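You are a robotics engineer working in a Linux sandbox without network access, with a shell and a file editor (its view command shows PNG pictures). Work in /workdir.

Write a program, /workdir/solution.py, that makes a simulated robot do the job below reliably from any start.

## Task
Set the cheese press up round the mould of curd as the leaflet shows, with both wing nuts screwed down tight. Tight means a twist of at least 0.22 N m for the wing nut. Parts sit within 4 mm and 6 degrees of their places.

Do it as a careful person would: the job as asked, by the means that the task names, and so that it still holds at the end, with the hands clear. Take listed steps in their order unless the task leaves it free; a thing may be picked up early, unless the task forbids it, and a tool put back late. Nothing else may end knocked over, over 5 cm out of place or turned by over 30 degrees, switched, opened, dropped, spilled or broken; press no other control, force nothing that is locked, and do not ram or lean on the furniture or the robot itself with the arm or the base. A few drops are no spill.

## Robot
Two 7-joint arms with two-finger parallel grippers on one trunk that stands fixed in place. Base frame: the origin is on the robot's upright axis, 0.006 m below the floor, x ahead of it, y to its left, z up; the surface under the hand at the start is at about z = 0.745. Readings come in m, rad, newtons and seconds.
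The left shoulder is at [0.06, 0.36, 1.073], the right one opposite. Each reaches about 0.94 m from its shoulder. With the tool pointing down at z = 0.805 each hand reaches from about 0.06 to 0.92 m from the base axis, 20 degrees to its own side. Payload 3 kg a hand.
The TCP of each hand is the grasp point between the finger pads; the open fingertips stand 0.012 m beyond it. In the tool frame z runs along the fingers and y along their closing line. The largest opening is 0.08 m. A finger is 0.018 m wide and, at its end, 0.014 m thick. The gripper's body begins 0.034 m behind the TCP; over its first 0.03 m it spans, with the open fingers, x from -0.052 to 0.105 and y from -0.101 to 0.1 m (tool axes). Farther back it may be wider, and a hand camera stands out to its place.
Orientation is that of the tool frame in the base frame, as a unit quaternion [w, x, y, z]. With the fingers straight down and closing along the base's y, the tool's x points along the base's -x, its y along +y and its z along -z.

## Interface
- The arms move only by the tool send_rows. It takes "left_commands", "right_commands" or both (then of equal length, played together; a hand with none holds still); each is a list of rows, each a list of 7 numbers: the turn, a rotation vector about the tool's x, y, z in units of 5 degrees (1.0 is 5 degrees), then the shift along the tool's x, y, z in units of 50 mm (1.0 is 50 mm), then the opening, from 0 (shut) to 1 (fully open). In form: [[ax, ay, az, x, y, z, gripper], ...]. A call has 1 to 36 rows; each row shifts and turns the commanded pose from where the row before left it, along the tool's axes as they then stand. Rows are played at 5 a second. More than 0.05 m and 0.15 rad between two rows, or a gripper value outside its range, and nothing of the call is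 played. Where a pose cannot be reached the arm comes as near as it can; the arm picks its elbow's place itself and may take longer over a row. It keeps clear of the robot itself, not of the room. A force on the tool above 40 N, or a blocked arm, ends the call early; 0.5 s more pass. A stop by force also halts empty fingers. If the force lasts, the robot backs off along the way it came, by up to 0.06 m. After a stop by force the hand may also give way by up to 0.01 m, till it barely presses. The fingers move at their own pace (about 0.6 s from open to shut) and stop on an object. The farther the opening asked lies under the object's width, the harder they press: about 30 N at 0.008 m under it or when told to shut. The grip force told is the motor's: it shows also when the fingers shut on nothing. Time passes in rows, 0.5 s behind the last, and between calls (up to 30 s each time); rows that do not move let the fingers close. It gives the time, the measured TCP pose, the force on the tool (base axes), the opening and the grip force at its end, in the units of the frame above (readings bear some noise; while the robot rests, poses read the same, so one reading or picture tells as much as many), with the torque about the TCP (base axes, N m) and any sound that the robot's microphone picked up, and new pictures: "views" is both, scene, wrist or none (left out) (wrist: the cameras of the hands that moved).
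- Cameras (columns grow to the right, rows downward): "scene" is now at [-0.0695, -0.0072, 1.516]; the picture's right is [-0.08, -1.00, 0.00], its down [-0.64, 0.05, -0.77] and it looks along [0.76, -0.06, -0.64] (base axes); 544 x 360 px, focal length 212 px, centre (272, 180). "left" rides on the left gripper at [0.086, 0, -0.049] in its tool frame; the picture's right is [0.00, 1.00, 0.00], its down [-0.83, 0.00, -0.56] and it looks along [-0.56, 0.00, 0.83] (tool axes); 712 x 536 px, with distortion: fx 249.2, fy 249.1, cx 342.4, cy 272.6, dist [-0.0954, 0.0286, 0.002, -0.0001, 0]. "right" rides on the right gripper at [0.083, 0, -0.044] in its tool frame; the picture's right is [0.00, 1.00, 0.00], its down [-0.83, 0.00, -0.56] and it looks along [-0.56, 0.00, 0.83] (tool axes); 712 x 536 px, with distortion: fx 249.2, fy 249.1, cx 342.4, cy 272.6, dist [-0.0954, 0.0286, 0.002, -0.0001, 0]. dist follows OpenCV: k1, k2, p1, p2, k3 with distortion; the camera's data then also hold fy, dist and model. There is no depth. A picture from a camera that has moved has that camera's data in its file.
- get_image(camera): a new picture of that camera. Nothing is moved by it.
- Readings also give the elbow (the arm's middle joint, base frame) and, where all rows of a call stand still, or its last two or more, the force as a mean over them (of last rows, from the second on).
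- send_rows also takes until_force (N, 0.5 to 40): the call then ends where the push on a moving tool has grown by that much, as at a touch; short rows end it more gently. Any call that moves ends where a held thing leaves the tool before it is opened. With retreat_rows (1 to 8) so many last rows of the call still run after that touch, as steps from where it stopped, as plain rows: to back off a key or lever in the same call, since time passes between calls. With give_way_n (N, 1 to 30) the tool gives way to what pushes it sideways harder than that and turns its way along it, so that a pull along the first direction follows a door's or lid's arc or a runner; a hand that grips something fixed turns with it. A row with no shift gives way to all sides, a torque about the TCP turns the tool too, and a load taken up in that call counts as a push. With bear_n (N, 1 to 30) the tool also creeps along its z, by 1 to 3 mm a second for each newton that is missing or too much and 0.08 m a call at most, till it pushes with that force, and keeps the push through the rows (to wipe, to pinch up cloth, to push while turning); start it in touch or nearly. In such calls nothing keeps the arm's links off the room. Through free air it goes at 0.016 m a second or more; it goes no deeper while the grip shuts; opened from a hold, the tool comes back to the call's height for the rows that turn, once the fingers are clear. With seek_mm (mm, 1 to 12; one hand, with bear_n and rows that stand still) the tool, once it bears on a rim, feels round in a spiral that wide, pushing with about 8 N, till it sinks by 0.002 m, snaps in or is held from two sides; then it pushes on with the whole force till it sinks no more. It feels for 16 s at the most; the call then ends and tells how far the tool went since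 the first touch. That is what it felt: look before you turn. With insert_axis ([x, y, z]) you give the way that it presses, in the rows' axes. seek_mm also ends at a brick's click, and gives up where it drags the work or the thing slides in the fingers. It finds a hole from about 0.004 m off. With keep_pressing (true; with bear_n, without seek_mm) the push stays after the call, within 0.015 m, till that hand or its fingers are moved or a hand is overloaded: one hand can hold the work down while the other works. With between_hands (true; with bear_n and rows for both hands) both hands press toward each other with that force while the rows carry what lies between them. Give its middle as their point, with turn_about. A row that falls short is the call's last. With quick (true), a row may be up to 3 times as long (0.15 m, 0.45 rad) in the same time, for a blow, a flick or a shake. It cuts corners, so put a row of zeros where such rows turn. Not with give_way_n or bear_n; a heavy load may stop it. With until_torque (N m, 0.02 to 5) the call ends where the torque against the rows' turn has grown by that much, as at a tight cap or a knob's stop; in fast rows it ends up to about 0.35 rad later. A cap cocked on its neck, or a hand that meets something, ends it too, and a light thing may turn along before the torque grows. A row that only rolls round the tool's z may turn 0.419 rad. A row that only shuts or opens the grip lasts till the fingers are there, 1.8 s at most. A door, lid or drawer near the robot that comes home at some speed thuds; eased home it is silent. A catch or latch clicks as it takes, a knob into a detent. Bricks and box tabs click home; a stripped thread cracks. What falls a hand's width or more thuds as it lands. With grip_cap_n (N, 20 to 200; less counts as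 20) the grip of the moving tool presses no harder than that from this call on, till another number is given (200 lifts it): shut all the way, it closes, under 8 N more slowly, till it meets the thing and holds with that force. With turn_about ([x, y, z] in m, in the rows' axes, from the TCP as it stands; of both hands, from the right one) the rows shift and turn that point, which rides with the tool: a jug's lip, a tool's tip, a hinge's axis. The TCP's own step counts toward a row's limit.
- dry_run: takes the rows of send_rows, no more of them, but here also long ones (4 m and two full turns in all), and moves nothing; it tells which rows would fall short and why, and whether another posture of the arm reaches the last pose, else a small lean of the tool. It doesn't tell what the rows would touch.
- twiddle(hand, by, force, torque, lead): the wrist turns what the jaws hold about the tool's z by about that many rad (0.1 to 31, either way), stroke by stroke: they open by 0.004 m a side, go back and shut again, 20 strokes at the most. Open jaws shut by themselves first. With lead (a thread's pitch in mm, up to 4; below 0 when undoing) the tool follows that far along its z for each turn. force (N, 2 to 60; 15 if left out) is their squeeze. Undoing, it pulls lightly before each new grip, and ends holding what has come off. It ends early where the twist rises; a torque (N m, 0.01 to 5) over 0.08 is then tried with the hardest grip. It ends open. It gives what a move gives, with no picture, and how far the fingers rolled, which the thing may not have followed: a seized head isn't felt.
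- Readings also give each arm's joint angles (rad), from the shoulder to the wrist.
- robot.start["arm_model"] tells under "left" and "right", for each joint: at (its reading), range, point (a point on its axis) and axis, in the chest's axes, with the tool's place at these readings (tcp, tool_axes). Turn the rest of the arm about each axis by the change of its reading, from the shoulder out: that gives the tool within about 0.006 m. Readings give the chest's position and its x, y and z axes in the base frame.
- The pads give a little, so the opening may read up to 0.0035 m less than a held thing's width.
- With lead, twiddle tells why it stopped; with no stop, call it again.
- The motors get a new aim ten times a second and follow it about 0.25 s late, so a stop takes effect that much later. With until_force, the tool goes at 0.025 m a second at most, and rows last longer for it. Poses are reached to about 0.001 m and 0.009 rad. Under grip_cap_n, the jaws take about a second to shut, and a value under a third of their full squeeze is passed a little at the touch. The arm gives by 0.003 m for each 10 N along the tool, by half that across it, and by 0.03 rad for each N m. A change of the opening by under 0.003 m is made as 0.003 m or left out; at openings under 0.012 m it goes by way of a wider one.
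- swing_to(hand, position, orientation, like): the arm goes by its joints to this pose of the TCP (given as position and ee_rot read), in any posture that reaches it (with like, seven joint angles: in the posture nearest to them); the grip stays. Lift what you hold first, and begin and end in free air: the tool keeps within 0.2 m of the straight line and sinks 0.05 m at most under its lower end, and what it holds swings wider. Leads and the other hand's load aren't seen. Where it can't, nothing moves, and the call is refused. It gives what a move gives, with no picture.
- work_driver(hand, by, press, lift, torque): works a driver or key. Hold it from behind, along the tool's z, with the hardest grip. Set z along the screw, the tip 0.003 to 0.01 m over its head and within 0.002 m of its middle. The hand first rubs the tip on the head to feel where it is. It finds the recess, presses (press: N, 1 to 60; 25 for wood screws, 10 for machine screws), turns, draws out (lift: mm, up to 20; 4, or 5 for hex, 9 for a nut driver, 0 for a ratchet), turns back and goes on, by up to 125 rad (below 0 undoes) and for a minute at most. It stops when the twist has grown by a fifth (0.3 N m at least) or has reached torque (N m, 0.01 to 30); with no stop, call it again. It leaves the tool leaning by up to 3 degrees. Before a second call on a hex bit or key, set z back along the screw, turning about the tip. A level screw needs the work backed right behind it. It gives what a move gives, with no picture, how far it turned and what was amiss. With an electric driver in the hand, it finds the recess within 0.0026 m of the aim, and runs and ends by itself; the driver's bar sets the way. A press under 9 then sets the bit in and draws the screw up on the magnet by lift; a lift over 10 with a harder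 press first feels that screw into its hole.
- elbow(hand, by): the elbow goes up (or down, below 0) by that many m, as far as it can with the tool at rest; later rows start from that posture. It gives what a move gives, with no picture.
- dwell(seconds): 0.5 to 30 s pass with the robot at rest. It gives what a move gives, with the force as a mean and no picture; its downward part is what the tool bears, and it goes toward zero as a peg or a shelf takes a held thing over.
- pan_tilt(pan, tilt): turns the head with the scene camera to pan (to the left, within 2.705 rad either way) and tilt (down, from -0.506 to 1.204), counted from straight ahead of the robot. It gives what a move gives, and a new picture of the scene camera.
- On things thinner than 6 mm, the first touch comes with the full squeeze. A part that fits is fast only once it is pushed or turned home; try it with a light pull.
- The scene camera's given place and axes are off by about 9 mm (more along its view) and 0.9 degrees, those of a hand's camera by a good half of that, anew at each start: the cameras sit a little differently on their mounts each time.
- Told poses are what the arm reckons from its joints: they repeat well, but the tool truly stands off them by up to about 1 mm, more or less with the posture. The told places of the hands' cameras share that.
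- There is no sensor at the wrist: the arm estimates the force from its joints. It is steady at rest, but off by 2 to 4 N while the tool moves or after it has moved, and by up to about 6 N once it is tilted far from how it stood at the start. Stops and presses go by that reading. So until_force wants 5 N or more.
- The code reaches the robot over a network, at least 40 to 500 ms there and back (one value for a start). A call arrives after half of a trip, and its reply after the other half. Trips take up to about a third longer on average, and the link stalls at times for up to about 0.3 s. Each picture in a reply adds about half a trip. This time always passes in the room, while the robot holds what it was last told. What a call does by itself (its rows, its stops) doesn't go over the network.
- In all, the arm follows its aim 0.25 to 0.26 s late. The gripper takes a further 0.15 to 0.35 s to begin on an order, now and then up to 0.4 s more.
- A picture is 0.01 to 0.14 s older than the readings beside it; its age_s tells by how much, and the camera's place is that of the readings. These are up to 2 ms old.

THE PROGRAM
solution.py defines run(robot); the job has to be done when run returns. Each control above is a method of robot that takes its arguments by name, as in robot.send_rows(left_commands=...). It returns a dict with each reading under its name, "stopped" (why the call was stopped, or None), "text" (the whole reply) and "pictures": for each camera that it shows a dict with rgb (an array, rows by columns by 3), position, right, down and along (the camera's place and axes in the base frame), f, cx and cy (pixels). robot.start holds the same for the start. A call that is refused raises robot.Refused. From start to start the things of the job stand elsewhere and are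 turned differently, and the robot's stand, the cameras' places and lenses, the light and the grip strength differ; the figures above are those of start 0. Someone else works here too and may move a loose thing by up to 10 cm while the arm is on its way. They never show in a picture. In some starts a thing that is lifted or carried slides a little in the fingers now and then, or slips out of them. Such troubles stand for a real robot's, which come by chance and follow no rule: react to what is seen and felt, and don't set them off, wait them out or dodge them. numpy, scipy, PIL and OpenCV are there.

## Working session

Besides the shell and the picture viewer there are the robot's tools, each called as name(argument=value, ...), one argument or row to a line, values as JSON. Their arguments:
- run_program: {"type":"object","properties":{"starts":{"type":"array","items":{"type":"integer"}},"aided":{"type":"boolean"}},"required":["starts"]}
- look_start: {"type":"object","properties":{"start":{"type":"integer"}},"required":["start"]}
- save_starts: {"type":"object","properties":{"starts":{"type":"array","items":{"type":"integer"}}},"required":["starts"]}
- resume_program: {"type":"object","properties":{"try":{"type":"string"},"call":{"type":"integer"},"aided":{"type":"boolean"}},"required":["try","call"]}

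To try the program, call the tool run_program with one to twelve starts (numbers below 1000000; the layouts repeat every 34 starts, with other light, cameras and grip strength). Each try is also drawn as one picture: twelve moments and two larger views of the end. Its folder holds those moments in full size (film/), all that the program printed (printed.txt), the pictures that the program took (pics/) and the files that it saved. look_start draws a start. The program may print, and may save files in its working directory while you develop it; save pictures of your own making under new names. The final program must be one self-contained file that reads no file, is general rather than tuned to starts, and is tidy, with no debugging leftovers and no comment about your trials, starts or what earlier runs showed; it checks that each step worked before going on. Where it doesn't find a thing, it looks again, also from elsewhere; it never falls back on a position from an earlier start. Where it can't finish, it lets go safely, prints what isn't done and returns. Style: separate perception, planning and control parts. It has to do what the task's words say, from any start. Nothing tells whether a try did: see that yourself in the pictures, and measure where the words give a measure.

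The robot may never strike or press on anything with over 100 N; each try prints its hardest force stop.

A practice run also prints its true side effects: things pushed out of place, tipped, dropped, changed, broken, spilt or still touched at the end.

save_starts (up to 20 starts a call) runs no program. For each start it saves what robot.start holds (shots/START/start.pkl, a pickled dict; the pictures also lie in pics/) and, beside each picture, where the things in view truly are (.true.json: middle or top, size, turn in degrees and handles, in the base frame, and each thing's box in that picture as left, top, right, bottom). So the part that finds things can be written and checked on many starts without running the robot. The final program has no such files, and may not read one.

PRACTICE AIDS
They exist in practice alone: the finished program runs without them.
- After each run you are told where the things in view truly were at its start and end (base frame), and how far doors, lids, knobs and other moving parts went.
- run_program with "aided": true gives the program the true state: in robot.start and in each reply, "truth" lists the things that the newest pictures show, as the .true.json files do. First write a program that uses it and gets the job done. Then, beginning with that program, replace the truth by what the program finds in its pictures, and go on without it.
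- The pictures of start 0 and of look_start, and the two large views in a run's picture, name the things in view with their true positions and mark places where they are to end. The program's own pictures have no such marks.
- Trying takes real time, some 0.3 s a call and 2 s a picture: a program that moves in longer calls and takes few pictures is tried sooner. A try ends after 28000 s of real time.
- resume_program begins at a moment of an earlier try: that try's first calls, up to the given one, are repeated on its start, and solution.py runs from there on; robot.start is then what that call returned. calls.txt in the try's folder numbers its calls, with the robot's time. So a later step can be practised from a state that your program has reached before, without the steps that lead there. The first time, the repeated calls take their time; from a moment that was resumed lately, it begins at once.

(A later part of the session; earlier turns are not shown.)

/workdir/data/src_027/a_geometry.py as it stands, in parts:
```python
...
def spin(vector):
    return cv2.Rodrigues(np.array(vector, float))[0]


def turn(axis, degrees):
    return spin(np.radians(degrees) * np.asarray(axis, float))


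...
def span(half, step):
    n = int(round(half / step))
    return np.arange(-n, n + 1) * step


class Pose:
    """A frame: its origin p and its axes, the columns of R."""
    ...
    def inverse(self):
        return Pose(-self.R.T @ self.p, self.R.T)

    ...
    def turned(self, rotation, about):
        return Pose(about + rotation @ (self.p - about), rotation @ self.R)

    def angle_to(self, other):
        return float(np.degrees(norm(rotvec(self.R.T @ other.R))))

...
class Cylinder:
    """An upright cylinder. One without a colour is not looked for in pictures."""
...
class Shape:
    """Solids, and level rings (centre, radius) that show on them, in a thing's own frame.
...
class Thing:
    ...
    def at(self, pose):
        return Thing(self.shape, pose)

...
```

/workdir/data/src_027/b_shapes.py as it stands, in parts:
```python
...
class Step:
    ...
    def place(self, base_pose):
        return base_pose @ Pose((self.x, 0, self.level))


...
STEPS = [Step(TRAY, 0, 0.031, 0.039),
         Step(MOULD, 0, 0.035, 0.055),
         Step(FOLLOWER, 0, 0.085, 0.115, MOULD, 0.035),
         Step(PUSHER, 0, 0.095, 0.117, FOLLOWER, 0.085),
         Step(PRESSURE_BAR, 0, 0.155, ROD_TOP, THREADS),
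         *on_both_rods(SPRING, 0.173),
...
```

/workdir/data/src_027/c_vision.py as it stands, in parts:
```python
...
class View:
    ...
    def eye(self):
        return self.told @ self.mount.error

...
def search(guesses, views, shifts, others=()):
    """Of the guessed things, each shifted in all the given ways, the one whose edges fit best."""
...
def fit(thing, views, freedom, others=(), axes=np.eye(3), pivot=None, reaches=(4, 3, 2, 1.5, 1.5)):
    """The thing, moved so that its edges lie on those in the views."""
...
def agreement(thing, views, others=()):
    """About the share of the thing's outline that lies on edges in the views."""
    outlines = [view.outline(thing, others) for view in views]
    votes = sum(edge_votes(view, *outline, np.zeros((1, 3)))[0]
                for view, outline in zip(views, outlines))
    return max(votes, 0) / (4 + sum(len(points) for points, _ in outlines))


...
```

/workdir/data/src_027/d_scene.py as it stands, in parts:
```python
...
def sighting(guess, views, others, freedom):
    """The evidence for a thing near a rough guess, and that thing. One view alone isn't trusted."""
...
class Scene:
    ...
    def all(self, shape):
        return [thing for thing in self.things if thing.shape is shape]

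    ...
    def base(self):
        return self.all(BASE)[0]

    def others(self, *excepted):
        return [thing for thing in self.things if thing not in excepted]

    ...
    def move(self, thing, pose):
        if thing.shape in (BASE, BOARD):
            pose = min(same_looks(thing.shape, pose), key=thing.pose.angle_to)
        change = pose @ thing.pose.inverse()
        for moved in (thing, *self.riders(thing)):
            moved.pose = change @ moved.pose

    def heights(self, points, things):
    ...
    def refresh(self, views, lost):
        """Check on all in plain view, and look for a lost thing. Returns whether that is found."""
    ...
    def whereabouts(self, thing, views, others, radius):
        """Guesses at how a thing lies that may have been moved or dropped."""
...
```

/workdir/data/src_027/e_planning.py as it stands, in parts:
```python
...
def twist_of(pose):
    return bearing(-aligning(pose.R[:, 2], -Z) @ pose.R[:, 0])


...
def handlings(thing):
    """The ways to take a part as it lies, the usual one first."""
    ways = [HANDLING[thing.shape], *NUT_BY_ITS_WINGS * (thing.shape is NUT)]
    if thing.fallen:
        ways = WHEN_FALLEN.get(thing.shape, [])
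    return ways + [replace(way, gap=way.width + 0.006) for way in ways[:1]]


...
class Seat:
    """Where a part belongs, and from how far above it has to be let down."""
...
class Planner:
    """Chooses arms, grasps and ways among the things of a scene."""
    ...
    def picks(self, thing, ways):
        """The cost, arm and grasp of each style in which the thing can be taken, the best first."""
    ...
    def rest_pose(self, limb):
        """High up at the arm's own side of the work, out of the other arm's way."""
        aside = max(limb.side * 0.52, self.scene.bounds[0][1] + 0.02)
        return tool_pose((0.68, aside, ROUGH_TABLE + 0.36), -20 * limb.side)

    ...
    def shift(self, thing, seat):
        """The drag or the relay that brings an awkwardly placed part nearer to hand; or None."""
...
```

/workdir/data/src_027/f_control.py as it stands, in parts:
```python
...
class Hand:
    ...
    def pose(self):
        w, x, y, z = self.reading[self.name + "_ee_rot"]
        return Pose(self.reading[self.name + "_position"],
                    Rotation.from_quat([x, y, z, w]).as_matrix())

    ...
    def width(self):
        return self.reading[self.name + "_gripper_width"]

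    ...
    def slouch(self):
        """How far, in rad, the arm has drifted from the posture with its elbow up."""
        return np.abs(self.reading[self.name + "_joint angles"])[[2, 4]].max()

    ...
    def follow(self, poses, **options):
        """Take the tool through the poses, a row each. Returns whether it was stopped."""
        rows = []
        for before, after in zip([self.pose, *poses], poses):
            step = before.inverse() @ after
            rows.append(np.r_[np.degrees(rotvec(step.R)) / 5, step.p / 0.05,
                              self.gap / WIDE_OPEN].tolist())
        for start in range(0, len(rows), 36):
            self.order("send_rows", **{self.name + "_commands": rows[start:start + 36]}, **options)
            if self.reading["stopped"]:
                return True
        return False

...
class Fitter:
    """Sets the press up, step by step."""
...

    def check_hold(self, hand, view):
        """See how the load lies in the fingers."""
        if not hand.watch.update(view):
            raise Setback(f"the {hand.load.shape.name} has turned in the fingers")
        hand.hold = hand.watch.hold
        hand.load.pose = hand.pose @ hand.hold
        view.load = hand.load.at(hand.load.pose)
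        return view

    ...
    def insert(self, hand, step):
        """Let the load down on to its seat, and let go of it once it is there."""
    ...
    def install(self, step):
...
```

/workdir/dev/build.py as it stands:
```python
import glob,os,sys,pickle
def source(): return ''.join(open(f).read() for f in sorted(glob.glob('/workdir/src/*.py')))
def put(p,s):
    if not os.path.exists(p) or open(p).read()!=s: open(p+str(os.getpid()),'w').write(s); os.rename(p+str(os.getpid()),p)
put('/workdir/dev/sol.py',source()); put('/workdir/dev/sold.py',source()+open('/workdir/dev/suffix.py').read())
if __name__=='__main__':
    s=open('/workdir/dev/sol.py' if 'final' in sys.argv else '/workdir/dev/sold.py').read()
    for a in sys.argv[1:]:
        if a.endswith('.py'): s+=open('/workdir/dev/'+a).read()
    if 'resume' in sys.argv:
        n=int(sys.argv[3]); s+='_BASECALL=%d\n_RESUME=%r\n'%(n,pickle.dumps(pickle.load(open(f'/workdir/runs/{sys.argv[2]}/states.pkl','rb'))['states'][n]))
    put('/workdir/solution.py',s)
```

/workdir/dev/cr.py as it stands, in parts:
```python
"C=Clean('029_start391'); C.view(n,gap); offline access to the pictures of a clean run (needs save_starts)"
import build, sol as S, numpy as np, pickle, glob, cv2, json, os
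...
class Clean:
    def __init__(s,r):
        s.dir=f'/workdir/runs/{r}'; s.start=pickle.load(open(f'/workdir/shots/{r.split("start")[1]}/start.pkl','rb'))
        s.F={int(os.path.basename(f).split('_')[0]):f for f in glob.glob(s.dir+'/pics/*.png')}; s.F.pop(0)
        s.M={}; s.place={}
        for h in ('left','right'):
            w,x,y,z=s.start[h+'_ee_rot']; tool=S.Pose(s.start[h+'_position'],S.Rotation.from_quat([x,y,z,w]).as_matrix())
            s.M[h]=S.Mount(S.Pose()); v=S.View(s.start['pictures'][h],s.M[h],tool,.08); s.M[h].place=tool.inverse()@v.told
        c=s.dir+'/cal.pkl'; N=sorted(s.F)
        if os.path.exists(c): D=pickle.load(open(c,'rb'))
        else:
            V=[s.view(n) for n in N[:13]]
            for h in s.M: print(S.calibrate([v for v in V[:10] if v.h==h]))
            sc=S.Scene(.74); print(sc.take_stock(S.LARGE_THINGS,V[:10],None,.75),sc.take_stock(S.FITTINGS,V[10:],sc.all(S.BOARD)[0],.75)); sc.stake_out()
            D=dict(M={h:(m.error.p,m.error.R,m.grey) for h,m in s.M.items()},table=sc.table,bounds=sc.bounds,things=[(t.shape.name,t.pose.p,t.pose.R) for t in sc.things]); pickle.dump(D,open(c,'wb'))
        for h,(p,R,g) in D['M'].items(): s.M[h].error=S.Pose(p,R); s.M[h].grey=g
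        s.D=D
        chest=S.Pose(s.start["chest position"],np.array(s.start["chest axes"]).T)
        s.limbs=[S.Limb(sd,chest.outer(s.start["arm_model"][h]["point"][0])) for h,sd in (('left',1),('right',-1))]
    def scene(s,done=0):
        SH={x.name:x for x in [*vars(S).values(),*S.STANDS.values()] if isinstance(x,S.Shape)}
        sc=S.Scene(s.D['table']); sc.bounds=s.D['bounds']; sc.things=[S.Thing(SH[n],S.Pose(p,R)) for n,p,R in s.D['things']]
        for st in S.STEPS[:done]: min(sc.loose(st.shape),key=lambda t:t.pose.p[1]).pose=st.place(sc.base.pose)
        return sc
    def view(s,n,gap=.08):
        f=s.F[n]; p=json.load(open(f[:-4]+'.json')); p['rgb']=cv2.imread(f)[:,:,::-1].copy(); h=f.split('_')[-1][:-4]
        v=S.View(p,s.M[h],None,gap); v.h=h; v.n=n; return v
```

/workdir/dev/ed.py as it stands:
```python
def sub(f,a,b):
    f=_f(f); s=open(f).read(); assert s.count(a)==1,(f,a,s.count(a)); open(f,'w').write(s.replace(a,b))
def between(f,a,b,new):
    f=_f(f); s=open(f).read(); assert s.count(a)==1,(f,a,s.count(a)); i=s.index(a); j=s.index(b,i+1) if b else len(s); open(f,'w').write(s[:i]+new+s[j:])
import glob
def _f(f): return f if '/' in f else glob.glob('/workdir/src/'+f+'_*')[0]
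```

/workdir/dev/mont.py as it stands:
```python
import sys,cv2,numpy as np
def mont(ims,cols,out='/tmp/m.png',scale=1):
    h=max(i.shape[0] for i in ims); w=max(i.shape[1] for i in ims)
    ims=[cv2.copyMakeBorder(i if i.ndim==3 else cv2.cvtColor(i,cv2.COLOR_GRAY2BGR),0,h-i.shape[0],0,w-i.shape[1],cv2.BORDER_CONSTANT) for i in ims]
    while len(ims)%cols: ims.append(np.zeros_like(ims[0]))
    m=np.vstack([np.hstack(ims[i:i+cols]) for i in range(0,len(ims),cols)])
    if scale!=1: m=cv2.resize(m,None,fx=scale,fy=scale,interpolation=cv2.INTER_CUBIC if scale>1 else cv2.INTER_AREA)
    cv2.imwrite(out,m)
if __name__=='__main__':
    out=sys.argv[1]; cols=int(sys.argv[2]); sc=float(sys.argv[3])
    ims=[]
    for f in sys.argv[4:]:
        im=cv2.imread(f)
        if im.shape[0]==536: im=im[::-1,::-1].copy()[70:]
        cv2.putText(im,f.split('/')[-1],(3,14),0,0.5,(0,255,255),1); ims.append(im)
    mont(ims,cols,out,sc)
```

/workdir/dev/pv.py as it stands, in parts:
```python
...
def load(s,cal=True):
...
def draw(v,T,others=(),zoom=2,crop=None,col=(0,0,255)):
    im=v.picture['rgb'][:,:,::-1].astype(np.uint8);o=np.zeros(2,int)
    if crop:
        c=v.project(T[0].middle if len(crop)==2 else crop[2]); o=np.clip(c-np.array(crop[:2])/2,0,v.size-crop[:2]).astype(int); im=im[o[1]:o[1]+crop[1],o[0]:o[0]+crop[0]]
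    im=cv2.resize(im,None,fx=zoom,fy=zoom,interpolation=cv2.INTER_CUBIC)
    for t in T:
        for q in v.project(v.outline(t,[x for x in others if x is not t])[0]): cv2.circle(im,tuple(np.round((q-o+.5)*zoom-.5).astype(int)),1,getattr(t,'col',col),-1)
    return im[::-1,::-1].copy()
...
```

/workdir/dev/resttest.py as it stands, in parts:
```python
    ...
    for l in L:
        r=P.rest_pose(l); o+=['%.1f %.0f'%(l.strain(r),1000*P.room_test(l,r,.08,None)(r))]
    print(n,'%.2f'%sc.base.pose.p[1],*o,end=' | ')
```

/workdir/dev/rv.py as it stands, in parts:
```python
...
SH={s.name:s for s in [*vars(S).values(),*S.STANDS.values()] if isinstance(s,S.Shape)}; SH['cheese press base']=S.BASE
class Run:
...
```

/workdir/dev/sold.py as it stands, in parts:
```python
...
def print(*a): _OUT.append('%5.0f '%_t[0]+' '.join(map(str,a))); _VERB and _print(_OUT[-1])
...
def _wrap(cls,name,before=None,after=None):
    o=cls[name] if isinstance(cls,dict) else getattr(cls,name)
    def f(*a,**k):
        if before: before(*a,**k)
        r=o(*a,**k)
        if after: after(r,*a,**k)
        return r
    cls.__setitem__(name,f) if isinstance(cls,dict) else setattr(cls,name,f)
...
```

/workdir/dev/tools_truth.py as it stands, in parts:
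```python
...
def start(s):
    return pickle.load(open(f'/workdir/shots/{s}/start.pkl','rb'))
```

```bash
cd /workdir/dev; cat > calls.py <<'E'
import sys,glob,os
r,a,b=sys.argv[1],int(sys.argv[2]),int(sys.argv[3])
N=sorted({int(os.path.basename(f).split('_')[0]) for f in glob.glob(f'/workdir/runs/{r}/pics/*.png')})[1:]; k=0; t=0; row=[]
for l in open(f'/workdir/runs/{r}/calls.txt'):
    w=l.split()
    if not w[0].isdigit(): continue
    row.append(('%.1f'%(float(w[1])-t))+('' if w[3]=='send_rows' else ' '+w[3])); t=float(w[1])
    if w[3]=='get_image':
        if a<=N[k]<=b: print(', '.join(row[:-1]),'-> call',w[0],'pic',N[k])
        k+=1; row=[]
E
python calls.py 029_start391 939 1020; python calls.py 029_start391 1180 1192
```

```text
1.6 -> call 881 pic 939
23.3, 3.4 -> call 884 pic 942
1.3 -> call 886 pic 944
2.7, 1.0, 0.8, 1.4 -> call 891 pic 949
1.8, 4.9, 3.7, 1.1 -> call 896 pic 954
1.0, 2.6, 1.2, 1.6, 6.2, 1.4, 2.9 -> call 904 pic 962
1.3 -> call 906 pic 964
2.7, 1.0, 0.9, 1.4 -> call 911 pic 969
2.1, 3.3, 2.4, 1.4 -> call 916 pic 974
1.6 -> call 918 pic 976
2.0, 0.8, 0.9, 2.0 -> call 923 pic 981
3.2 -> call 925 pic 983
0.9, 1.4 -> call 928 pic 986
0.9, 1.4 -> call 931 pic 989
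0.9, 3.4 -> call 934 pic 992
1.1, 0.8, 1.3, 2.0 -> call 939 pic 997
3.7 -> call 941 pic 999
1.0, 1.4 -> call 944 pic 1002
0.9, 1.4 -> call 947 pic 1006
0.9, 3.4 -> call 950 pic 1009
2.0 -> call 952 pic 1011
8.8, 4.3, 6.0, 1.3, 1.6, 3.0, 3.0, 2.0 -> call 961 pic 1020
4.3 -> call 1118 pic 1180
3.2 -> call 1120 pic 1182
2.8 -> call 1122 pic 1184
17.2, 0.8, 2.0, 3.4, 1.7 -> call 1128 pic 1190
1.8 -> call 1130 pic 1192
```

```bash
cd /workdir/dev; cat > blind.py <<'E'
"blind(C,first picture,scene): a Fitter on a clean run's pictures, with dead-reckoned arms"
import build, sold, sys
sys.modules['sol']=sold
from cr import *
S._VERB=True
class End(BaseException): pass
class Fake:
    class Refused(Exception): pass
    def __init__(s,C,n,last): s.C=C; s.start=C.start; s.r={k:v for k,v in C.start.items() if k!='pictures'}; s.N=[k for k in sorted(C.F) if n<=k<=last]; [s.put(v.h,v.hand.pose) for v in map(C.view,[k for k in sorted(C.F) if k<n][-14:])]
    def put(s,h,P): x,y,z,w=S.Rotation.from_matrix(P.R).as_quat(); s.r={**s.r,h+'_position':P.p,h+'_ee_rot':[w,x,y,z],'stopped':None,'text':'',h+'_joint angles':[0]*7}
    def send_rows(s,**k):
        h='left' if 'left_commands' in k else 'right'; H=s.F.hands[h=='right']; P=H.pose
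        for r in np.array(k[h+'_commands']): P=P@S.Pose(r[3:6]*.05,S.spin(np.radians(r[:3]*5)))
        s.put(h,P); s.r[h+'_gripper_width']=r[6]*.08 or (H.rules.width-.001 if H.rules else 0); return s.r
    def get_image(s,camera):
        if not s.N: raise End
        v=s.C.view(s.N.pop(0)); H=s.F.hands[camera=='right']; print('pic',v.n,v.h==camera,'actual-planned',((v.hand.pose.p-H.pose.p)*1000).round(1),'%.1f'%v.hand.pose.angle_to(H.pose))
        s.put(camera,v.hand.pose); H.reading=s.r; return {'pictures':{camera:{**v.picture,'n':v.n}}}
def blind(C,n,last,sc):
    R=Fake(C,n,last); F=R.F=S.Fitter(R); F.scene=F.planner.scene=sc
    for h in F.hands: h.mount=C.M[h.name]; h.reading=R.r
    return F
E
python - <<'E'
from blind import *
C=Clean('029_start391'); sc=C.scene(12); pin=sc.all(S.PIN)[0]
for a,b in ((912,932),(912,939)): sc.refresh([C.view(n) for n in sorted(C.F) if a<=n<=b],pin)
F=blind(C,942,983,sc); F.tight=True; F.robot.put('left',F.planner.rest_pose(F.hands[0].limb)); F.hands[0].reading=F.robot.r
try: F.install(S.STEPS[-1])
except (End,S.Setback) as e: print(repr(e))
E
```

```text
Traceback (most recent call last):
  File "<stdin>", line 3, in <module>
  File "/workdir/dev/sold.py", line 1023, in refresh
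    self.relocate(self.base, views, lost)
    ~~~~~~~~~~~~~^^^^^^^^^^^^^^^^^^^^^^^^
  File "/workdir/dev/sold.py", line 2318, in f
    if after: after(r,*a,**k)
              ~~~~~^^^^^^^^^^
  File "/workdir/dev/sold.py", line 2336, in <lambda>
    _wrap(Scene,'relocate',lambda s,t,*a:setattr(t,'_p',t.pose),lambda r,s,t,*a:(t is a[-1] or norm(t._p.p-t.pose.p)>.001) and print('  relocate',t.shape.name,[v.picture['n'] for v in a[0][::len(a[0])-1 or 1]],r,_mm(t.pose.p-t._p.p),'%.0f° tilt %.0f'%(wrap(t.pose.yaw-t._p.yaw,t.shape.period or 360),t.pose.tilt),_tr(t.shape,t.pose)))
                                                                                                                                                                ~~~~~~~~~^^^^^
KeyError: 'n'
```

```bash
cd /workdir/dev; sed -i "s/h=f.split('_')\[-1\]\[:-4\]/h=f.split('_')[-1][:-4]; p['n']=n/" cr.py; python - <<'E'
from blind import *
C=Clean('029_start391'); sc=C.scene(12); pin=sc.all(S.PIN)[0]
for a,b in ((912,932),(912,939)): sc.refresh([C.view(n) for n in sorted(C.F) if a<=n<=b],pin)
F=blind(C,942,983,sc); F.tight=True; F.robot.put('left',F.planner.rest_pose(F.hands[0].limb)); F.hands[0].reading=F.robot.r
try: F.install(S.STEPS[-1])
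except (End,S.Setback) as e: print(repr(e))
E
```

```text
    0   relocate press base [912, 932] True (-0.3 -2.2 0.0) -1° tilt 0 
    0   relocate gauge pin [912, 932] True (94.0 74.1 0.2) -32° tilt 87 
    0   relocate gauge pin [912, 939] True (2.7 -2.9 -4.1) -0° tilt 88 
    0 == install gauge pin 0 call 0
    0  take R (0.0, 0.0) 0.05 0 tilt 88>0 lean 66 cost 2.7 twist 58
pic 942 True actual-planned [-0.1  0.3  0.2] 0.5
    0   measure gauge pin [942] (-2.3 2.4 0.0) 1.4° ev 1.45 
pic 944 True actual-planned [-0.6  0.9 -0. ] 0.4
    0   measure gauge pin [944] (0.7 1.4 0.0) -0.3° ev 1.34 
    0   homed (0.0 0.0 0.0) [0. 0. 0.]
    0   shut 0.006 0.0
pic 949 True actual-planned [-0.   0.3  1.1] 0.2
    0   hold [949] (1.5 0.0 0.0) -0.0° ag 0.66>0.83 
pic 954 True actual-planned [0.4 0.  2. ] 0.3
    0   hold [954] (0.0 0.0 -0.0) 0.0° ag 0.72>0.72 
    0  take R (0.0, 0.0) 0.075 0 tilt 0>0 lean 0 cost 0.0 twist 45
pic 962 True actual-planned [-0.4  0.4  0.1] 0.4
    0   measure gauge pin [962] (-0.8 1.1 0.0) -0.0° ev 1.68 
pic 964 True actual-planned [-1.  -0.2 -0.2] 0.4
    0   measure gauge pin [964] (-1.5 -2.0 0.0) -0.0° ev 1.77 
    0   homed (0.0 0.0 0.0) [-0. -0.  0.]
    0   shut 0.015 0.0
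pic 969 True actual-planned [-0.2  0.   0.1] 0.4
    0   hold [969] (-0.1 0.0 -0.0) 0.0° ag 0.83>0.83 
pic 974 True actual-planned [ 0.2  0.2 -7.1] 0.6
    0   hold [974] (0.0 0.0 -0.0) 0.0° ag 0.73>0.73 
pic 976 True actual-planned [-0.9  0.5 -7.9] 0.2
    0   hold [976] (-0.0 -0.0 0.0) -0.0° ag 0.59>0.59 
    0   measure press base [974, 976] (1.4 1.5 0.0) 0.2° ev 1.11 
    0   homed (0.0 0.0 0.0) [ 0. -0.  0.]
pic 981 True actual-planned [ -1.4  -0.7 -19.1] 1.3
    0   hold [981] (-0.0 0.0 0.0) -0.0° ag 0.57>0.57 
    0   entered True (-1.2 -0.6 -28.1) lean 0.2
    0   lowered True (-1.2 -0.6 0.5)
pic 983 True actual-planned [  0.6   0.  -57.4] 0.0
    0   measure gauge pin [983] (0.1 -1.0 0.0) -0.0° ev 0.46 
```

```bash
cd /workdir/dev; python - <<'E'
from cr import *
C=Clean('029_start391'); sc=C.scene(12); pin=sc.all(S.PIN)[0]
for a,b in ((838,858),(838,866),(912,932),(912,939)):
    views=[C.view(n) for n in sorted(C.F) if a<=n<=b]; thing=sc.base
    riders=sc.riders(thing); others=sc.others(thing,pin,*riders); print(a,b,[o.shape.name for o in others])
    for guess in sc.whereabouts(thing,views,others,.12):
        freedom=S.ASKEW if guess.pose.tilt>2 else S.ON_ITS_SUPPORT
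        riding=[r.at(guess.pose@thing.pose.inverse()@r.pose) for r in riders]
        s,seen=S.sighting(guess,views,others+riding,freedom)
        print('  guess',((guess.pose.p-thing.pose.p)*1000).round(1),'%.1f'%guess.pose.tilt,'seen',((seen.pose.p-thing.pose.p)*1000).round(1),'%.1f'%seen.pose.tilt,'%.2f'%s)
    sc.refresh(views,pin)
E
```

```text
838 858 ['leaflet', 'fittings board', 'socket', 'peg', 'peg', 'pedestal', 'pedestal', 'end of the known room']
  guess [0. 0. 0.] 0.0 seen [ 0.1 -1.7  0. ] 0.0 0.90
  guess [0. 0. 0.] 0.0 seen [ 0.1 -1.7  0. ] 0.0 0.90
  guess [2.7 3.1 0. ] 0.0 seen [ 0.1 -1.7  0. ] 0.0 0.85
  guess [-17.3   3.1   0. ] 0.0 seen [ 0.1 -1.7  0. ] 0.0 0.61
  guess [-17.3  23.1   0. ] 0.0 seen [-27.9  11.3   0. ] 0.0 0.16
  guess [30.7 11.1  0. ] 0.0 seen [24.6 -1.8  0. ] 0.0 0.18
  guess [-29.3 -12.9   0. ] 0.0 seen [-15.3 -23.6   0. ] 0.0 0.07
  guess [ 18.7 -20.9   0. ] 0.0 seen [ 22.9 -10.5   0. ] 0.0 0.28
838 866 ['leaflet', 'fittings board', 'socket', 'peg', 'peg', 'pedestal', 'pedestal', 'end of the known room']
  guess [0. 0. 0.] 0.0 seen [ 0. -0.  0.] 0.0 0.89
  guess [ 0.  0. -0.] 0.0 seen [ 0. -0. -0.] 0.0 0.89
  guess [-1.4 -3.2 -0. ] 0.0 seen [-0. -0. -0.] 0.0 0.89
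  guess [-21.4  -3.2  -0. ] 0.0 seen [-18.7   3.1  -0. ] 0.0 0.23
  guess [-17.4  20.8  -0. ] 0.0 seen [-28.  13.  -0.] 0.0 0.15
  guess [30.6  8.8 -0. ] 0.0 seen [24.5  0.4 -0. ] 0.0 0.19
  guess [ 18.6 -23.2  -0. ] 0.0 seen [ 29.9 -18.7  -0. ] 0.0 0.24
  guess [-33.4 -19.2  -0. ] 0.0 seen [-21.3 -30.3  -0. ] 0.0 0.08
912 932 ['leaflet', 'fittings board', 'socket', 'peg', 'peg', 'pedestal', 'pedestal', 'end of the known room']
  guess [0. 0. 0.] 0.0 seen [-0.1 -0.5  0. ] 0.0 0.91
  guess [0. 0. 0.] 0.0 seen [-0.1 -0.5  0. ] 0.0 0.91
  guess [-1.4 -3.2  0. ] 0.0 seen [-0.2 -0.6  0. ] 0.0 0.88
  guess [-21.4   0.8   0. ] 0.0 seen [-0.6 -0.4  0. ] 0.0 0.56
  guess [-21.4  24.8   0. ] 0.0 seen [-33.1  18.6   0. ] 0.0 0.12
  guess [22.6 -3.2  0. ] 0.0 seen [-0.2  0.1  0. ] 0.0 0.60
  guess [-33.4 -15.2   0. ] 0.0 seen [-31.3 -27.8   0. ] 0.0 0.09
  guess [ 22.6 -27.2   0. ] 0.0 seen [ 24.8 -15.9   0. ] 0.0 0.17
912 939 ['leaflet', 'fittings board', 'socket', 'peg', 'peg', 'pedestal', 'pedestal', 'end of the known room']
  guess [0. 0. 0.] 0.0 seen [-0. -0.  0.] 0.0 0.91
  guess [0. 0. 0.] 0.0 seen [-0. -0.  0.] 0.0 0.91
  guess [-1.3 -2.7  0. ] 0.0 seen [-0.1 -0.   0. ] 0.0 0.88
  guess [-21.3   1.3   0. ] 0.0 seen [-0.5  0.1  0. ] 0.0 0.56
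  guess [-21.3  25.3   0. ] 0.0 seen [-33.   19.1   0. ] 0.0 0.12
  guess [22.7 -2.7  0. ] 0.0 seen [-0.1  0.6  0. ] 0.0 0.60
  guess [-33.3 -14.7   0. ] 0.0 seen [-31.1 -27.2   0. ] 0.0 0.09
  guess [ 22.7 -26.7   0. ] 0.0 seen [ 24.9 -15.4   0. ] 0.0 0.17
```

```bash
cd /workdir/dev; python - <<'E'
from cr import *
C=Clean('029_start391'); sc=C.scene(12)
for i in range(34):
    b=sc.base; sc.move(b,b.pose.turned(S.turn(S.Z,.1*np.sin(i)),b.middle))
    if i>24: print(i,np.diag(b.pose.R.T@b.pose.R)-1, (S.STEPS[-1].place(b.pose).p[2]-sc.table)*1000)
E
python - <<'E'
from ed import *
sub('d','''        change = pose @ thing.pose.inverse()
        for moved in (thing, *self.riders(thing)):
            moved.pose = change @ moved.pose
''','''        for rider in self.riders(thing):
            rider.pose = pose @ thing.pose.inverse() @ rider.pose
        thing.pose = pose
''')
E
python - <<'E'
from cr import *
import time
C=Clean('029_start391'); sc=C.scene(12); pin=sc.all(S.PIN)[0]
for i in range(300):
    b=sc.base; sc.move(b,b.pose.turned(S.turn(S.Z,.1*np.sin(i)),b.middle))
print([abs(t.pose.R.T@t.pose.R-np.eye(3)).max() for t in sc.things][:5])
for a,b in ((1067,1087),(1067,1095)): sc.refresh([C.view(n) for n in sorted(C.F) if a<=n<=b],pin)
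P=S.Planner(sc,C.limbs); t=time.time(); print(pin.pose.p,pin.pose.R[:,2])
print([(round(c,1),l.side,g.lean,g.rules.level) for c,l,g in P.picks(pin,S.handlings(pin))])
s=P.shift(pin,S.Seat(S.STEPS[-1].place(sc.base.pose),.056)); print(s and (s.cost,s.seat.pose.p,s.seat.pose.tilt),time.time()-t)
E
```

```text
25 [-0.0008 -0.0007 -0.0006] 172.95118563098643
26 [-0.0025 -0.002  -0.0017] 172.85359821004408
27 [-0.0074 -0.0059 -0.0051] 172.5611662042035
28 [-0.0221 -0.0176 -0.0151] 171.686835241587
29 [-0.0647 -0.0518 -0.0447] 169.09033298427045
30 [-0.1819 -0.1475 -0.1282] 161.5340685947658
31 [-0.4521 -0.3802 -0.3373] 140.8316246517175
32 [-0.8346 -0.761  -0.709 ] 93.3272269868024
33 [-0.9952 -0.986  -0.9754] 27.16019473714315
[np.float64(1.4432899320127035e-15), np.float64(1.1102230246251565e-16), np.float64(1.5828524996979664e-18), np.float64(6.117328865684613e-13), np.float64(6.117328865684613e-13)]
[ 0.8196 -0.1128  0.7449] [0.1629 0.9839 0.0738]
[]
None 1.1957695484161377
```

```bash
cd /workdir/dev; cat falltest.py tscene.py; nproc; grep -h -c "has left the fingers" ../runs/02[2-6]_start*/log.txt | tr '\n' ' '; echo; grep -h -o "Looking again.*" ../runs/02[46]_start*/log.txt ../runs/029*/printed.txt | cut -c1-90| sort | uniq -c | sort -rn
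```

```text
from tscene import *
rng=np.random.default_rng(int(sys.argv[1]))
for k in range(int(sys.argv[2])):
    i=rng.choice([3,5,10,12]); n=rng.integers(34); sc,P=scene(n,i); st=S.STEPS[i]; t=sc.loose(st.shape)[0]; seat=S.Seat(st.place(sc.base.pose),st.entry-st.level)
    A=S.FALLS[t.shape]; p0=t.pose.p
    while 1:
        t.pose=S.standing(p0+rng.normal(0,.04,3),rng.uniform(0,360))@S.posed(t.shape,A[rng.integers(len(A))]).pose; t.pose=sc.resting(t,sc.others(t)).pose
        if t.middle[2]<sc.table+.021 and t.fallen: break
    msg='%d %s tilt %.0f head %.0f:'%(n,t.shape.name,t.pose.tilt,S.bearing(t.pose.R[:,2]))
    for _ in range(4):
        if not t.fallen: break
        t0=time.time(); d=P.shift(t,seat)
        if not d: msg+=' NONE %.0fs'%(time.time()-t0); break
        g=d.grasp.on(t); hold=g.inverse()@t.pose; c,e=P.placing(d.limb,t,d.grasp.rules,hold,d.seat); t1=time.time()
        rm=[1000*S.clearance(d.limb.body(x),sc.others(t),sc.table) for x in (g,e)]
        t.pose=(g+.025*S.Z)@hold; r=P.route(d.limb,g+.025*S.Z,e+.018*S.Z,.02,t); t.pose=g@hold; r0=P.route(d.limb,P.rest_pose(d.limb),g+.045*S.Z,.03); t.pose=e@hold; t.pose=sc.resting(t,sc.others(t)).pose
        msg+=' [%s lean%d tilts %d/%d room %d/%d c%.1f way %d%d -> %.0f, %.0f+%.0fs]'%('RL'[d.limb.side>0],d.grasp.lean,180-g.tilt,180-e.tilt,*rm,d.cost,len(r0 or []),len(r or []),t.pose.tilt,t1-t0,time.time()-t1)
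    tr=not t.fallen and P.transfer(t,seat); print(msg,tr and 'ok %.1f'%tr.cost,flush=True)
import build, sol as S, numpy as np, tools_truth as tt, time, sys, cv2, pickle
np.set_printoptions(precision=3,suppress=True,linewidth=200)
SH={s.name:s for s in vars(S).values() if isinstance(s,S.Shape)}; SH['cheese press base']=S.BASE
L=[S.Limb(1,np.array([.06,.36,1.073])),S.Limb(-1,np.array([.06,-.36,1.073]))]
def scene(n,upto=0):
    T={}
    for t in tt.truth(n):
        if t['name'] in SH and t['name']!='leaflet': T[t['name'],round(t['centre'][0],2),round(t['centre'][1],2)]=S.Thing(SH[t['name']],S.standing([*t['centre'][:2],t['foot_top_z'][0]],t['yaw']))
    s=S.Scene(.74)
    for t in T.values(): s.add(t)
    far=max(t.skin[:,0].max() for t in s.things if abs(t.pose.p[1]-s.base.pose.p[1])<.33)
    D=pickle.load(open('/workdir/dev/leaflets.pkl','rb'))
    s.add(S.Thing(S.LEAFLET,S.standing([*D[n]['centre'][:2],s.table],D[n]['yaw']) if n in D else S.standing([far+.03+.096,s.base.pose.p[1],s.table],-90)))
    s.stake_out()
    for st in S.STEPS[:upto]:
        c=s.loose(st.shape)
        if c: c[0].pose=st.place(s.base.pose)
    return s,S.Planner(s,L)
2
15 17 6 16 11 13 0 2 1 4 0 2 0 0 0 0 0 0 0 0 0 0 0 0 0 1 1 3 1 0 0 0 0 0 0 0 1 1 0 0 0 0 
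      4 Looking again: the press base is not where it was expected.
      4 Looking again: the gauge pin is out of reach.
      4 Looking again: the cheese mould is not where it was expected.
      3 Looking again: the whey tray is not where it was expected.
      3 Looking again: the pusher block has left the fingers.
      3 Looking again: the gauge pin has left the fingers.
      2 Looking again: the wing nut is not where it was expected.
      2 Looking again: the follower disc is not where it was expected.
      1 Looking again: the top bar is not where it was expected.
      1 Looking again: the right arm was stopped in row 8 (right hand): the force on the tool pass
      1 Looking again: the right arm finds no free way.
      1 Looking again: the gauge pin is not where it was expected.
```

```bash
cd /workdir/dev; python calls.py 029_start384 355 424; python - <<'E'
from blind import *
C=Clean('029_start384'); sc=C.scene(9)
F=blind(C,359,424,sc);  F.robot.put('left',F.planner.rest_pose(F.hands[0].limb)); F.hands[0].reading=F.robot.r
ims=[]
def show(r,s,h,v): ims.append(draw(v,[S.Thing(h.watch.portrait,h.load.pose),S.Thing(S.THREADS,sc.base.pose)],zoom=4,crop=(110,110)))
S._wrap(S.Fitter,'check_hold',None,show)
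S._wrap(S.HoldWatch,'__init__',None,lambda r,w,sh,h,v: ims.extend([draw(v,[S.Thing(x,v.hand.pose@w.hold)],zoom=4,crop=(110,110)) for x in (sh,w.portrait)]))
try: F.install(S.STEPS[9])
except (End,S.Setback) as e: print(repr(e))
mont(ims,4)
for n in sorted(C.F):
    if 359<=n<=424: T=C.view(n).hand.pose; print(n,(T.p-sc.table*S.Z)*1000,'%.1f %.0f'%(180-T.tilt,S.twist_of(T)))
E
```

```text
1.1, 1.4, 1.4 -> call 315 pic 355
4.8, 3.0, 1.7 -> call 319 pic 359
1.2 -> call 321 pic 361
2.8, 0.9, 1.1, 1.5 -> call 326 pic 367
1.8, 2.4, 2.8, 1.4 -> call 331 pic 372
1.7 -> call 333 pic 374
1.4, 0.9, 0.8, 2.0 -> call 338 pic 379
1.6 -> call 340 pic 381
1.3, 1.0, 0.9, 1.9 -> call 345 pic 386
1.8 -> call 347 pic 388
2.0 -> call 349 pic 391
1.6 -> call 351 pic 393
1.5, 0.8, 0.9, 2.2 -> call 356 pic 398
1.2 -> call 358 pic 400
2.1 -> call 360 pic 402
1.3 -> call 362 pic 404
1.7 -> call 364 pic 406
1.7 -> call 366 pic 408
1.5, 1.0, 0.9, 2.1 -> call 371 pic 413
1.8 -> call 373 pic 415
1.2, 1.2, 2.0 -> call 377 pic 419
1.2, 1.2, 1.4 -> call 381 pic 424
0.8141034762086288
0.7646633896890975
[] []
    0 == install steel washer 0.088 call 0
    0  take R (0.0, 0.0) 0.003 0 tilt 0>0 lean 0 cost 0.5 twist 75
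pic 359 True actual-planned [ 0.  -0.3  0.3] 0.2
    0   measure steel washer [359] (-0.5 0.1 0.0) -0.0° ev 1.10 
pic 361 True actual-planned [ 0.6 -0.5 -0.5] 0.3
    0   measure steel washer [361] (0.3 -0.2 0.0) -0.0° ev 1.09 
    0   homed (0.0 0.0 0.0) [ 0.  0. -0.]
    0   shut 0.023 0.1
pic 367 True actual-planned [-0.3 -0.1 -0.6] 0.4
    0   hold [367] (-1.9 0.0 -0.0) 0.0° ag 0.54>0.92 
pic 372 True actual-planned [ 0.2  1.5 -0.5] 0.3
    0   hold [372] (0.0 -0.0 -0.0) 0.0° ag 0.82>0.82 
pic 374 True actual-planned [-1.1  1.2 -1.5] 0.3
    0   hold [374] (-0.0 -0.0 -0.0) -0.0° ag 0.82>0.82 
    0   measure press base [372, 374] (-0.3 -0.2 0.0) 0.0° ev 1.15 
    0   homed (0.0 -0.0 0.0) [-0.  0.  0.]
pic 379 True actual-planned [0.9 2.  6.5] 0.3
    0   hold [379] (-1.6 -0.0 0.9) 8.3° ag 0.42>0.74 
    0   entered False (1.4 3.4 -3.4) lean 8.0
pic 381 True actual-planned [ 0.1 -0.4 -2.8] 0.0
    0   hold [381] (-0.0 0.0 0.0) -0.0° ag 0.79>0.79 
    0   homed (0.0 0.0 0.0) [-0.  0.  0.]
pic 386 True actual-planned [2.7 6.2 5.7] 2.4
    0   hold [386] (0.0 0.0 0.0) 0.0° ag 0.04>0.04 
Setback('the steel washer has turned in the fingers')
359 [ 681.8165 -121.1118   86.3105] 0.2 75
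361 [ 712.7665 -160.5345   70.4751] 0.3 75
367 [ 712.1055 -160.0833   25.0567] 0.4 75
372 [725.6966  44.6615 286.5341] 0.3 71
374 [728.1095 -20.5496 270.5232] 0.3 71
379 [729.7014 -20.1415 251.232 ] 0.3 71
381 [729.7897 -20.5206 266.2596] 0.3 71
386 [730.2103 -18.096  250.8265] 10.7 71
388 [729.5927 -18.1938 266.9156] 10.7 71
391 [739.955   37.9499 288.2873] 33.5 56
393 [725.5644 -25.652  273.6266] 33.4 56
398 [726.4457 -26.4604 251.3556] 33.4 56
400 [726.6469 -26.4621 255.7671] 33.4 56
402 [726.5428 -26.16   251.0758] 33.4 56
404 [726.3306 -26.2509 254.9634] 33.4 56
406 [734.8851  32.3423 288.1432] 33.1 56
408 [721.8351 -32.4    272.8852] 32.8 56
413 [720.8345 -32.1216 248.6254] 33.7 55
415 [720.6718 -32.2264 264.0519] 33.6 55
419 [724.612  -29.667  246.9189] 22.1 55
424 [724.5822 -29.902  294.0944] 21.9 55
```

View /tmp/m.png

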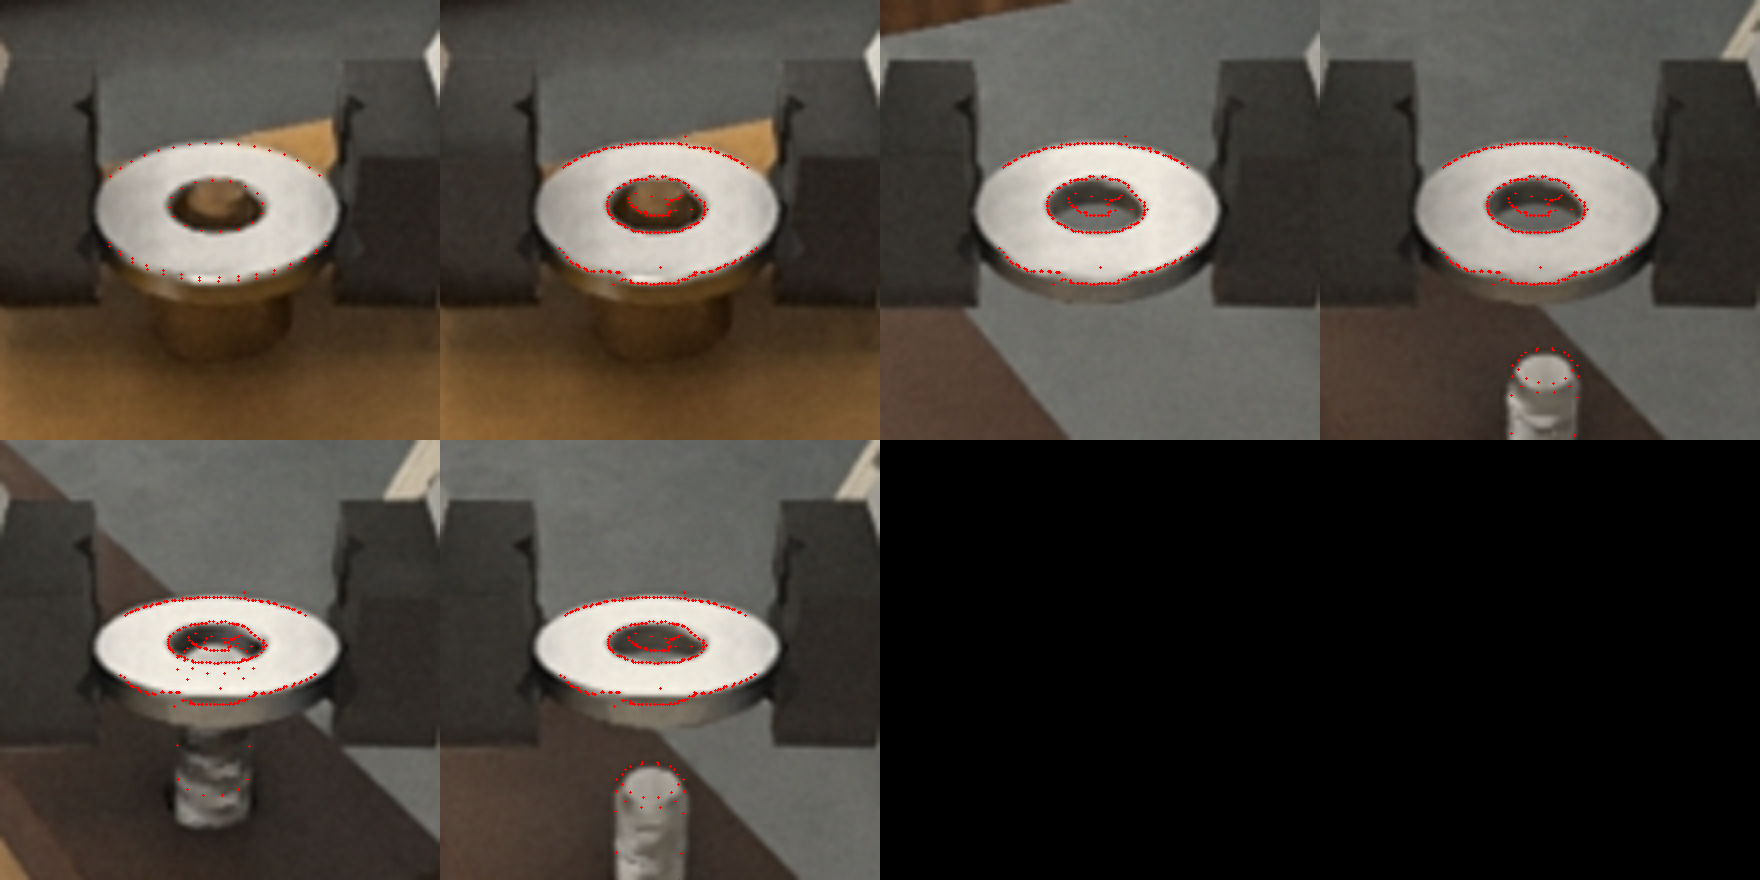

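```bash
cd /workdir/dev; cat > h0test.py <<'E'
from rv import *
import collections
res=collections.defaultdict(list)
for r in sorted(glob.glob('/workdir/runs/02[46]_start*')):
    try: R=Run(r.split('/')[-1])
    except Exception: continue
    V=R.D['views']
    for i in range(1,R.n):
        if V[i]['load'] and not V[i-1]['load']:
            v=R.view(i); name,p,Rm=V[i]['load']; sh=SH[name]; T=v.hand.pose; out=[]
            for mode in (0,1):
                xs=[]
                for d in (0,-.002,.002):
                    t=S.Thing(sh,T@(S.Pose(p,Rm)+d*S.X))
                    if mode: t=S.search([t],[v],S.span(.003,.0003)[:,None]*T.R[:,0])
                    t=S.fit(t,[v],(.001,0,0,0,0,0),axes=T.R,**(dict(reaches=(2,1.5,1.5)) if mode else {}))
                    xs.append(1000*((T.inverse()@t.pose).p[0]-p[0]))
                out.append(xs)
            res[name].append((R.dir[-11:],i,np.array(out)))
for n,L in res.items():
    A=np.array([x[2] for x in L]); print(n,len(L),'unstable old/new',(np.ptp(A,axis=2)>.5).sum(0),'shift old %.2f±%.2f new %.2f±%.2f'%(A[:,0,0].mean(),A[:,0,0].std(),A[:,1,0].mean(),A[:,1,0].std()))
    for r,i,a in L:
        if np.ptp(a[1])>.5 or abs(a[0,0]-a[1,0])>.5: print('    ',r,i,a[0],a[1])
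E
python h0test.py
```

```text
whey tray 12 unstable old/new [5 0] shift old 0.03±0.13 new -0.02±0.11
     026_start32 16 [ 0.35 -0.72  1.29] [-0.27  0.1   0.22]
cheese mould 12 unstable old/new [8 3] shift old -0.10±0.35 new 0.02±0.43
     /026_start2 23 [-0.23 -0.24  0.64] [ 0.73 -0.14  0.51]
     026_start23 23 [-0.09 -2.77  0.99] [ 0.19  0.95 -0.07]
     026_start32 23 [-0.79 -0.8   1.11] [-0.77 -0.14 -0.78]
follower disc 12 unstable old/new [3 0] shift old 0.00±0.15 new 0.00±0.14
pusher block 14 unstable old/new [3 1] shift old -0.07±0.29 new -0.30±0.56
     /026_start1 37 [-0.39 -1.36 -0.27] [-1.35 -0.39 -1.33]
     /026_start8 51 [-0.01 -1.52  0.01] [-1.5  -1.51 -1.5 ]
pressure bar 13 unstable old/new [10  0] shift old -0.02±0.07 new -0.02±0.08
press spring 24 unstable old/new [12  2] shift old -0.16±0.31 new -0.35±0.54
     /026_start1 61 [ 0.27 -0.61  0.35] [-0.92 -0.87 -0.54]
     /026_start2 63 [-0.57 -1.33  1.11] [1.16 1.05 1.06]
     026_start23 56 [-0.68 -1.13  2.12] [-1.26 -1.3  -0.98]
     026_start32 63 [-0.04 -0.2   0.07] [-1.17 -1.06 -0.09]
     026_start33 87 [-0.22 -1.17 -0.12] [-1.41 -1.75 -1.03]
     /026_start8 70 [ 0.23 -0.37  0.45] [-0.44 -0.43 -0.44]
top bar 16 unstable old/new [10  0] shift old -0.02±0.08 new -0.02±0.09
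steel washer 24 unstable old/new [8 3] shift old -0.14±0.53 new -0.13±0.84
     026_start12 100 [ 0.13 -1.2   0.16] [ 0.13 -1.19  0.13]
     026_start32 78 [-0.   -1.14  1.87] [-1.13 -1.13  1.87]
     /026_start9 97 [ 2.2  -4.05  3.67] [ 3.68 -4.11  3.72]
wing nut 24 unstable old/new [3 1] shift old -0.03±0.13 new 0.13±0.75
     /026_start7 140 [ 0.09 -0.47  3.67] [3.68 0.91 3.73]
gauge pin 13 unstable old/new [10  0] shift old -0.23±0.45 new -0.38±0.53
     /026_start2 133 [-0.58 -1.27  0.51] [-1.25 -1.11 -1.03]
```

```bash
cd /workdir/dev; cat > /tmp/w.py <<'E'
import sys; sys.path.insert(0,'/workdir/dev')
from rv import *
from cr import Clean
FULL=S.Shape("w",[S.Cylinder(0.0119,0.0002,0.0027,"steel")],[((0,0,0.0027),0.0046)])
ims=[]; cases=[]
for r in sorted(glob.glob('/workdir/runs/02[246]_start*')):
    try: R=Run(r.split('/')[-1])
    except Exception as e: continue
    V=R.D['views']
    for i in range(1,R.n):
        if V[i]['load'] and not V[i-1]['load'] and V[i]['load'][0]=='steel washer':
            v=R.view(i); cases.append((R.dir[-8:]+' %d'%i,v,S.Pose(*V[i]['load'][1:])))
C=Clean('029_start384'); v=C.view(367,.023); cases.append(('384',v,v.hand.pose.inverse()@max(C.scene().all(S.WASHER),key=lambda t:t.pose.p[1]).pose))
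for name,v,h in cases:
    T=v.hand.pose; im=draw(v,[S.Thing(S.WASHER,T@h)],zoom=3,crop=(100,90)); ds=S.span(.005,.0002)
    for sh,col in ((S.WASHER,(0,255,255)),(FULL,(0,255,0))):
        a=[S.agreement(S.Thing(sh,T@(h+d*S.X)),[v]) for d in ds]
        cv2.polylines(im,[np.c_[150+ds*30000,268-np.array(a)*80].astype(np.int32)],False,col,1)
    cv2.line(im,(150,190),(150,268),(255,255,255),1); cv2.putText(im,name,(3,14),0,.5,(0,255,255),1); ims.append(im)
mont(ims,6)
E
python /tmp/w.py
```

```text
(no output)
```

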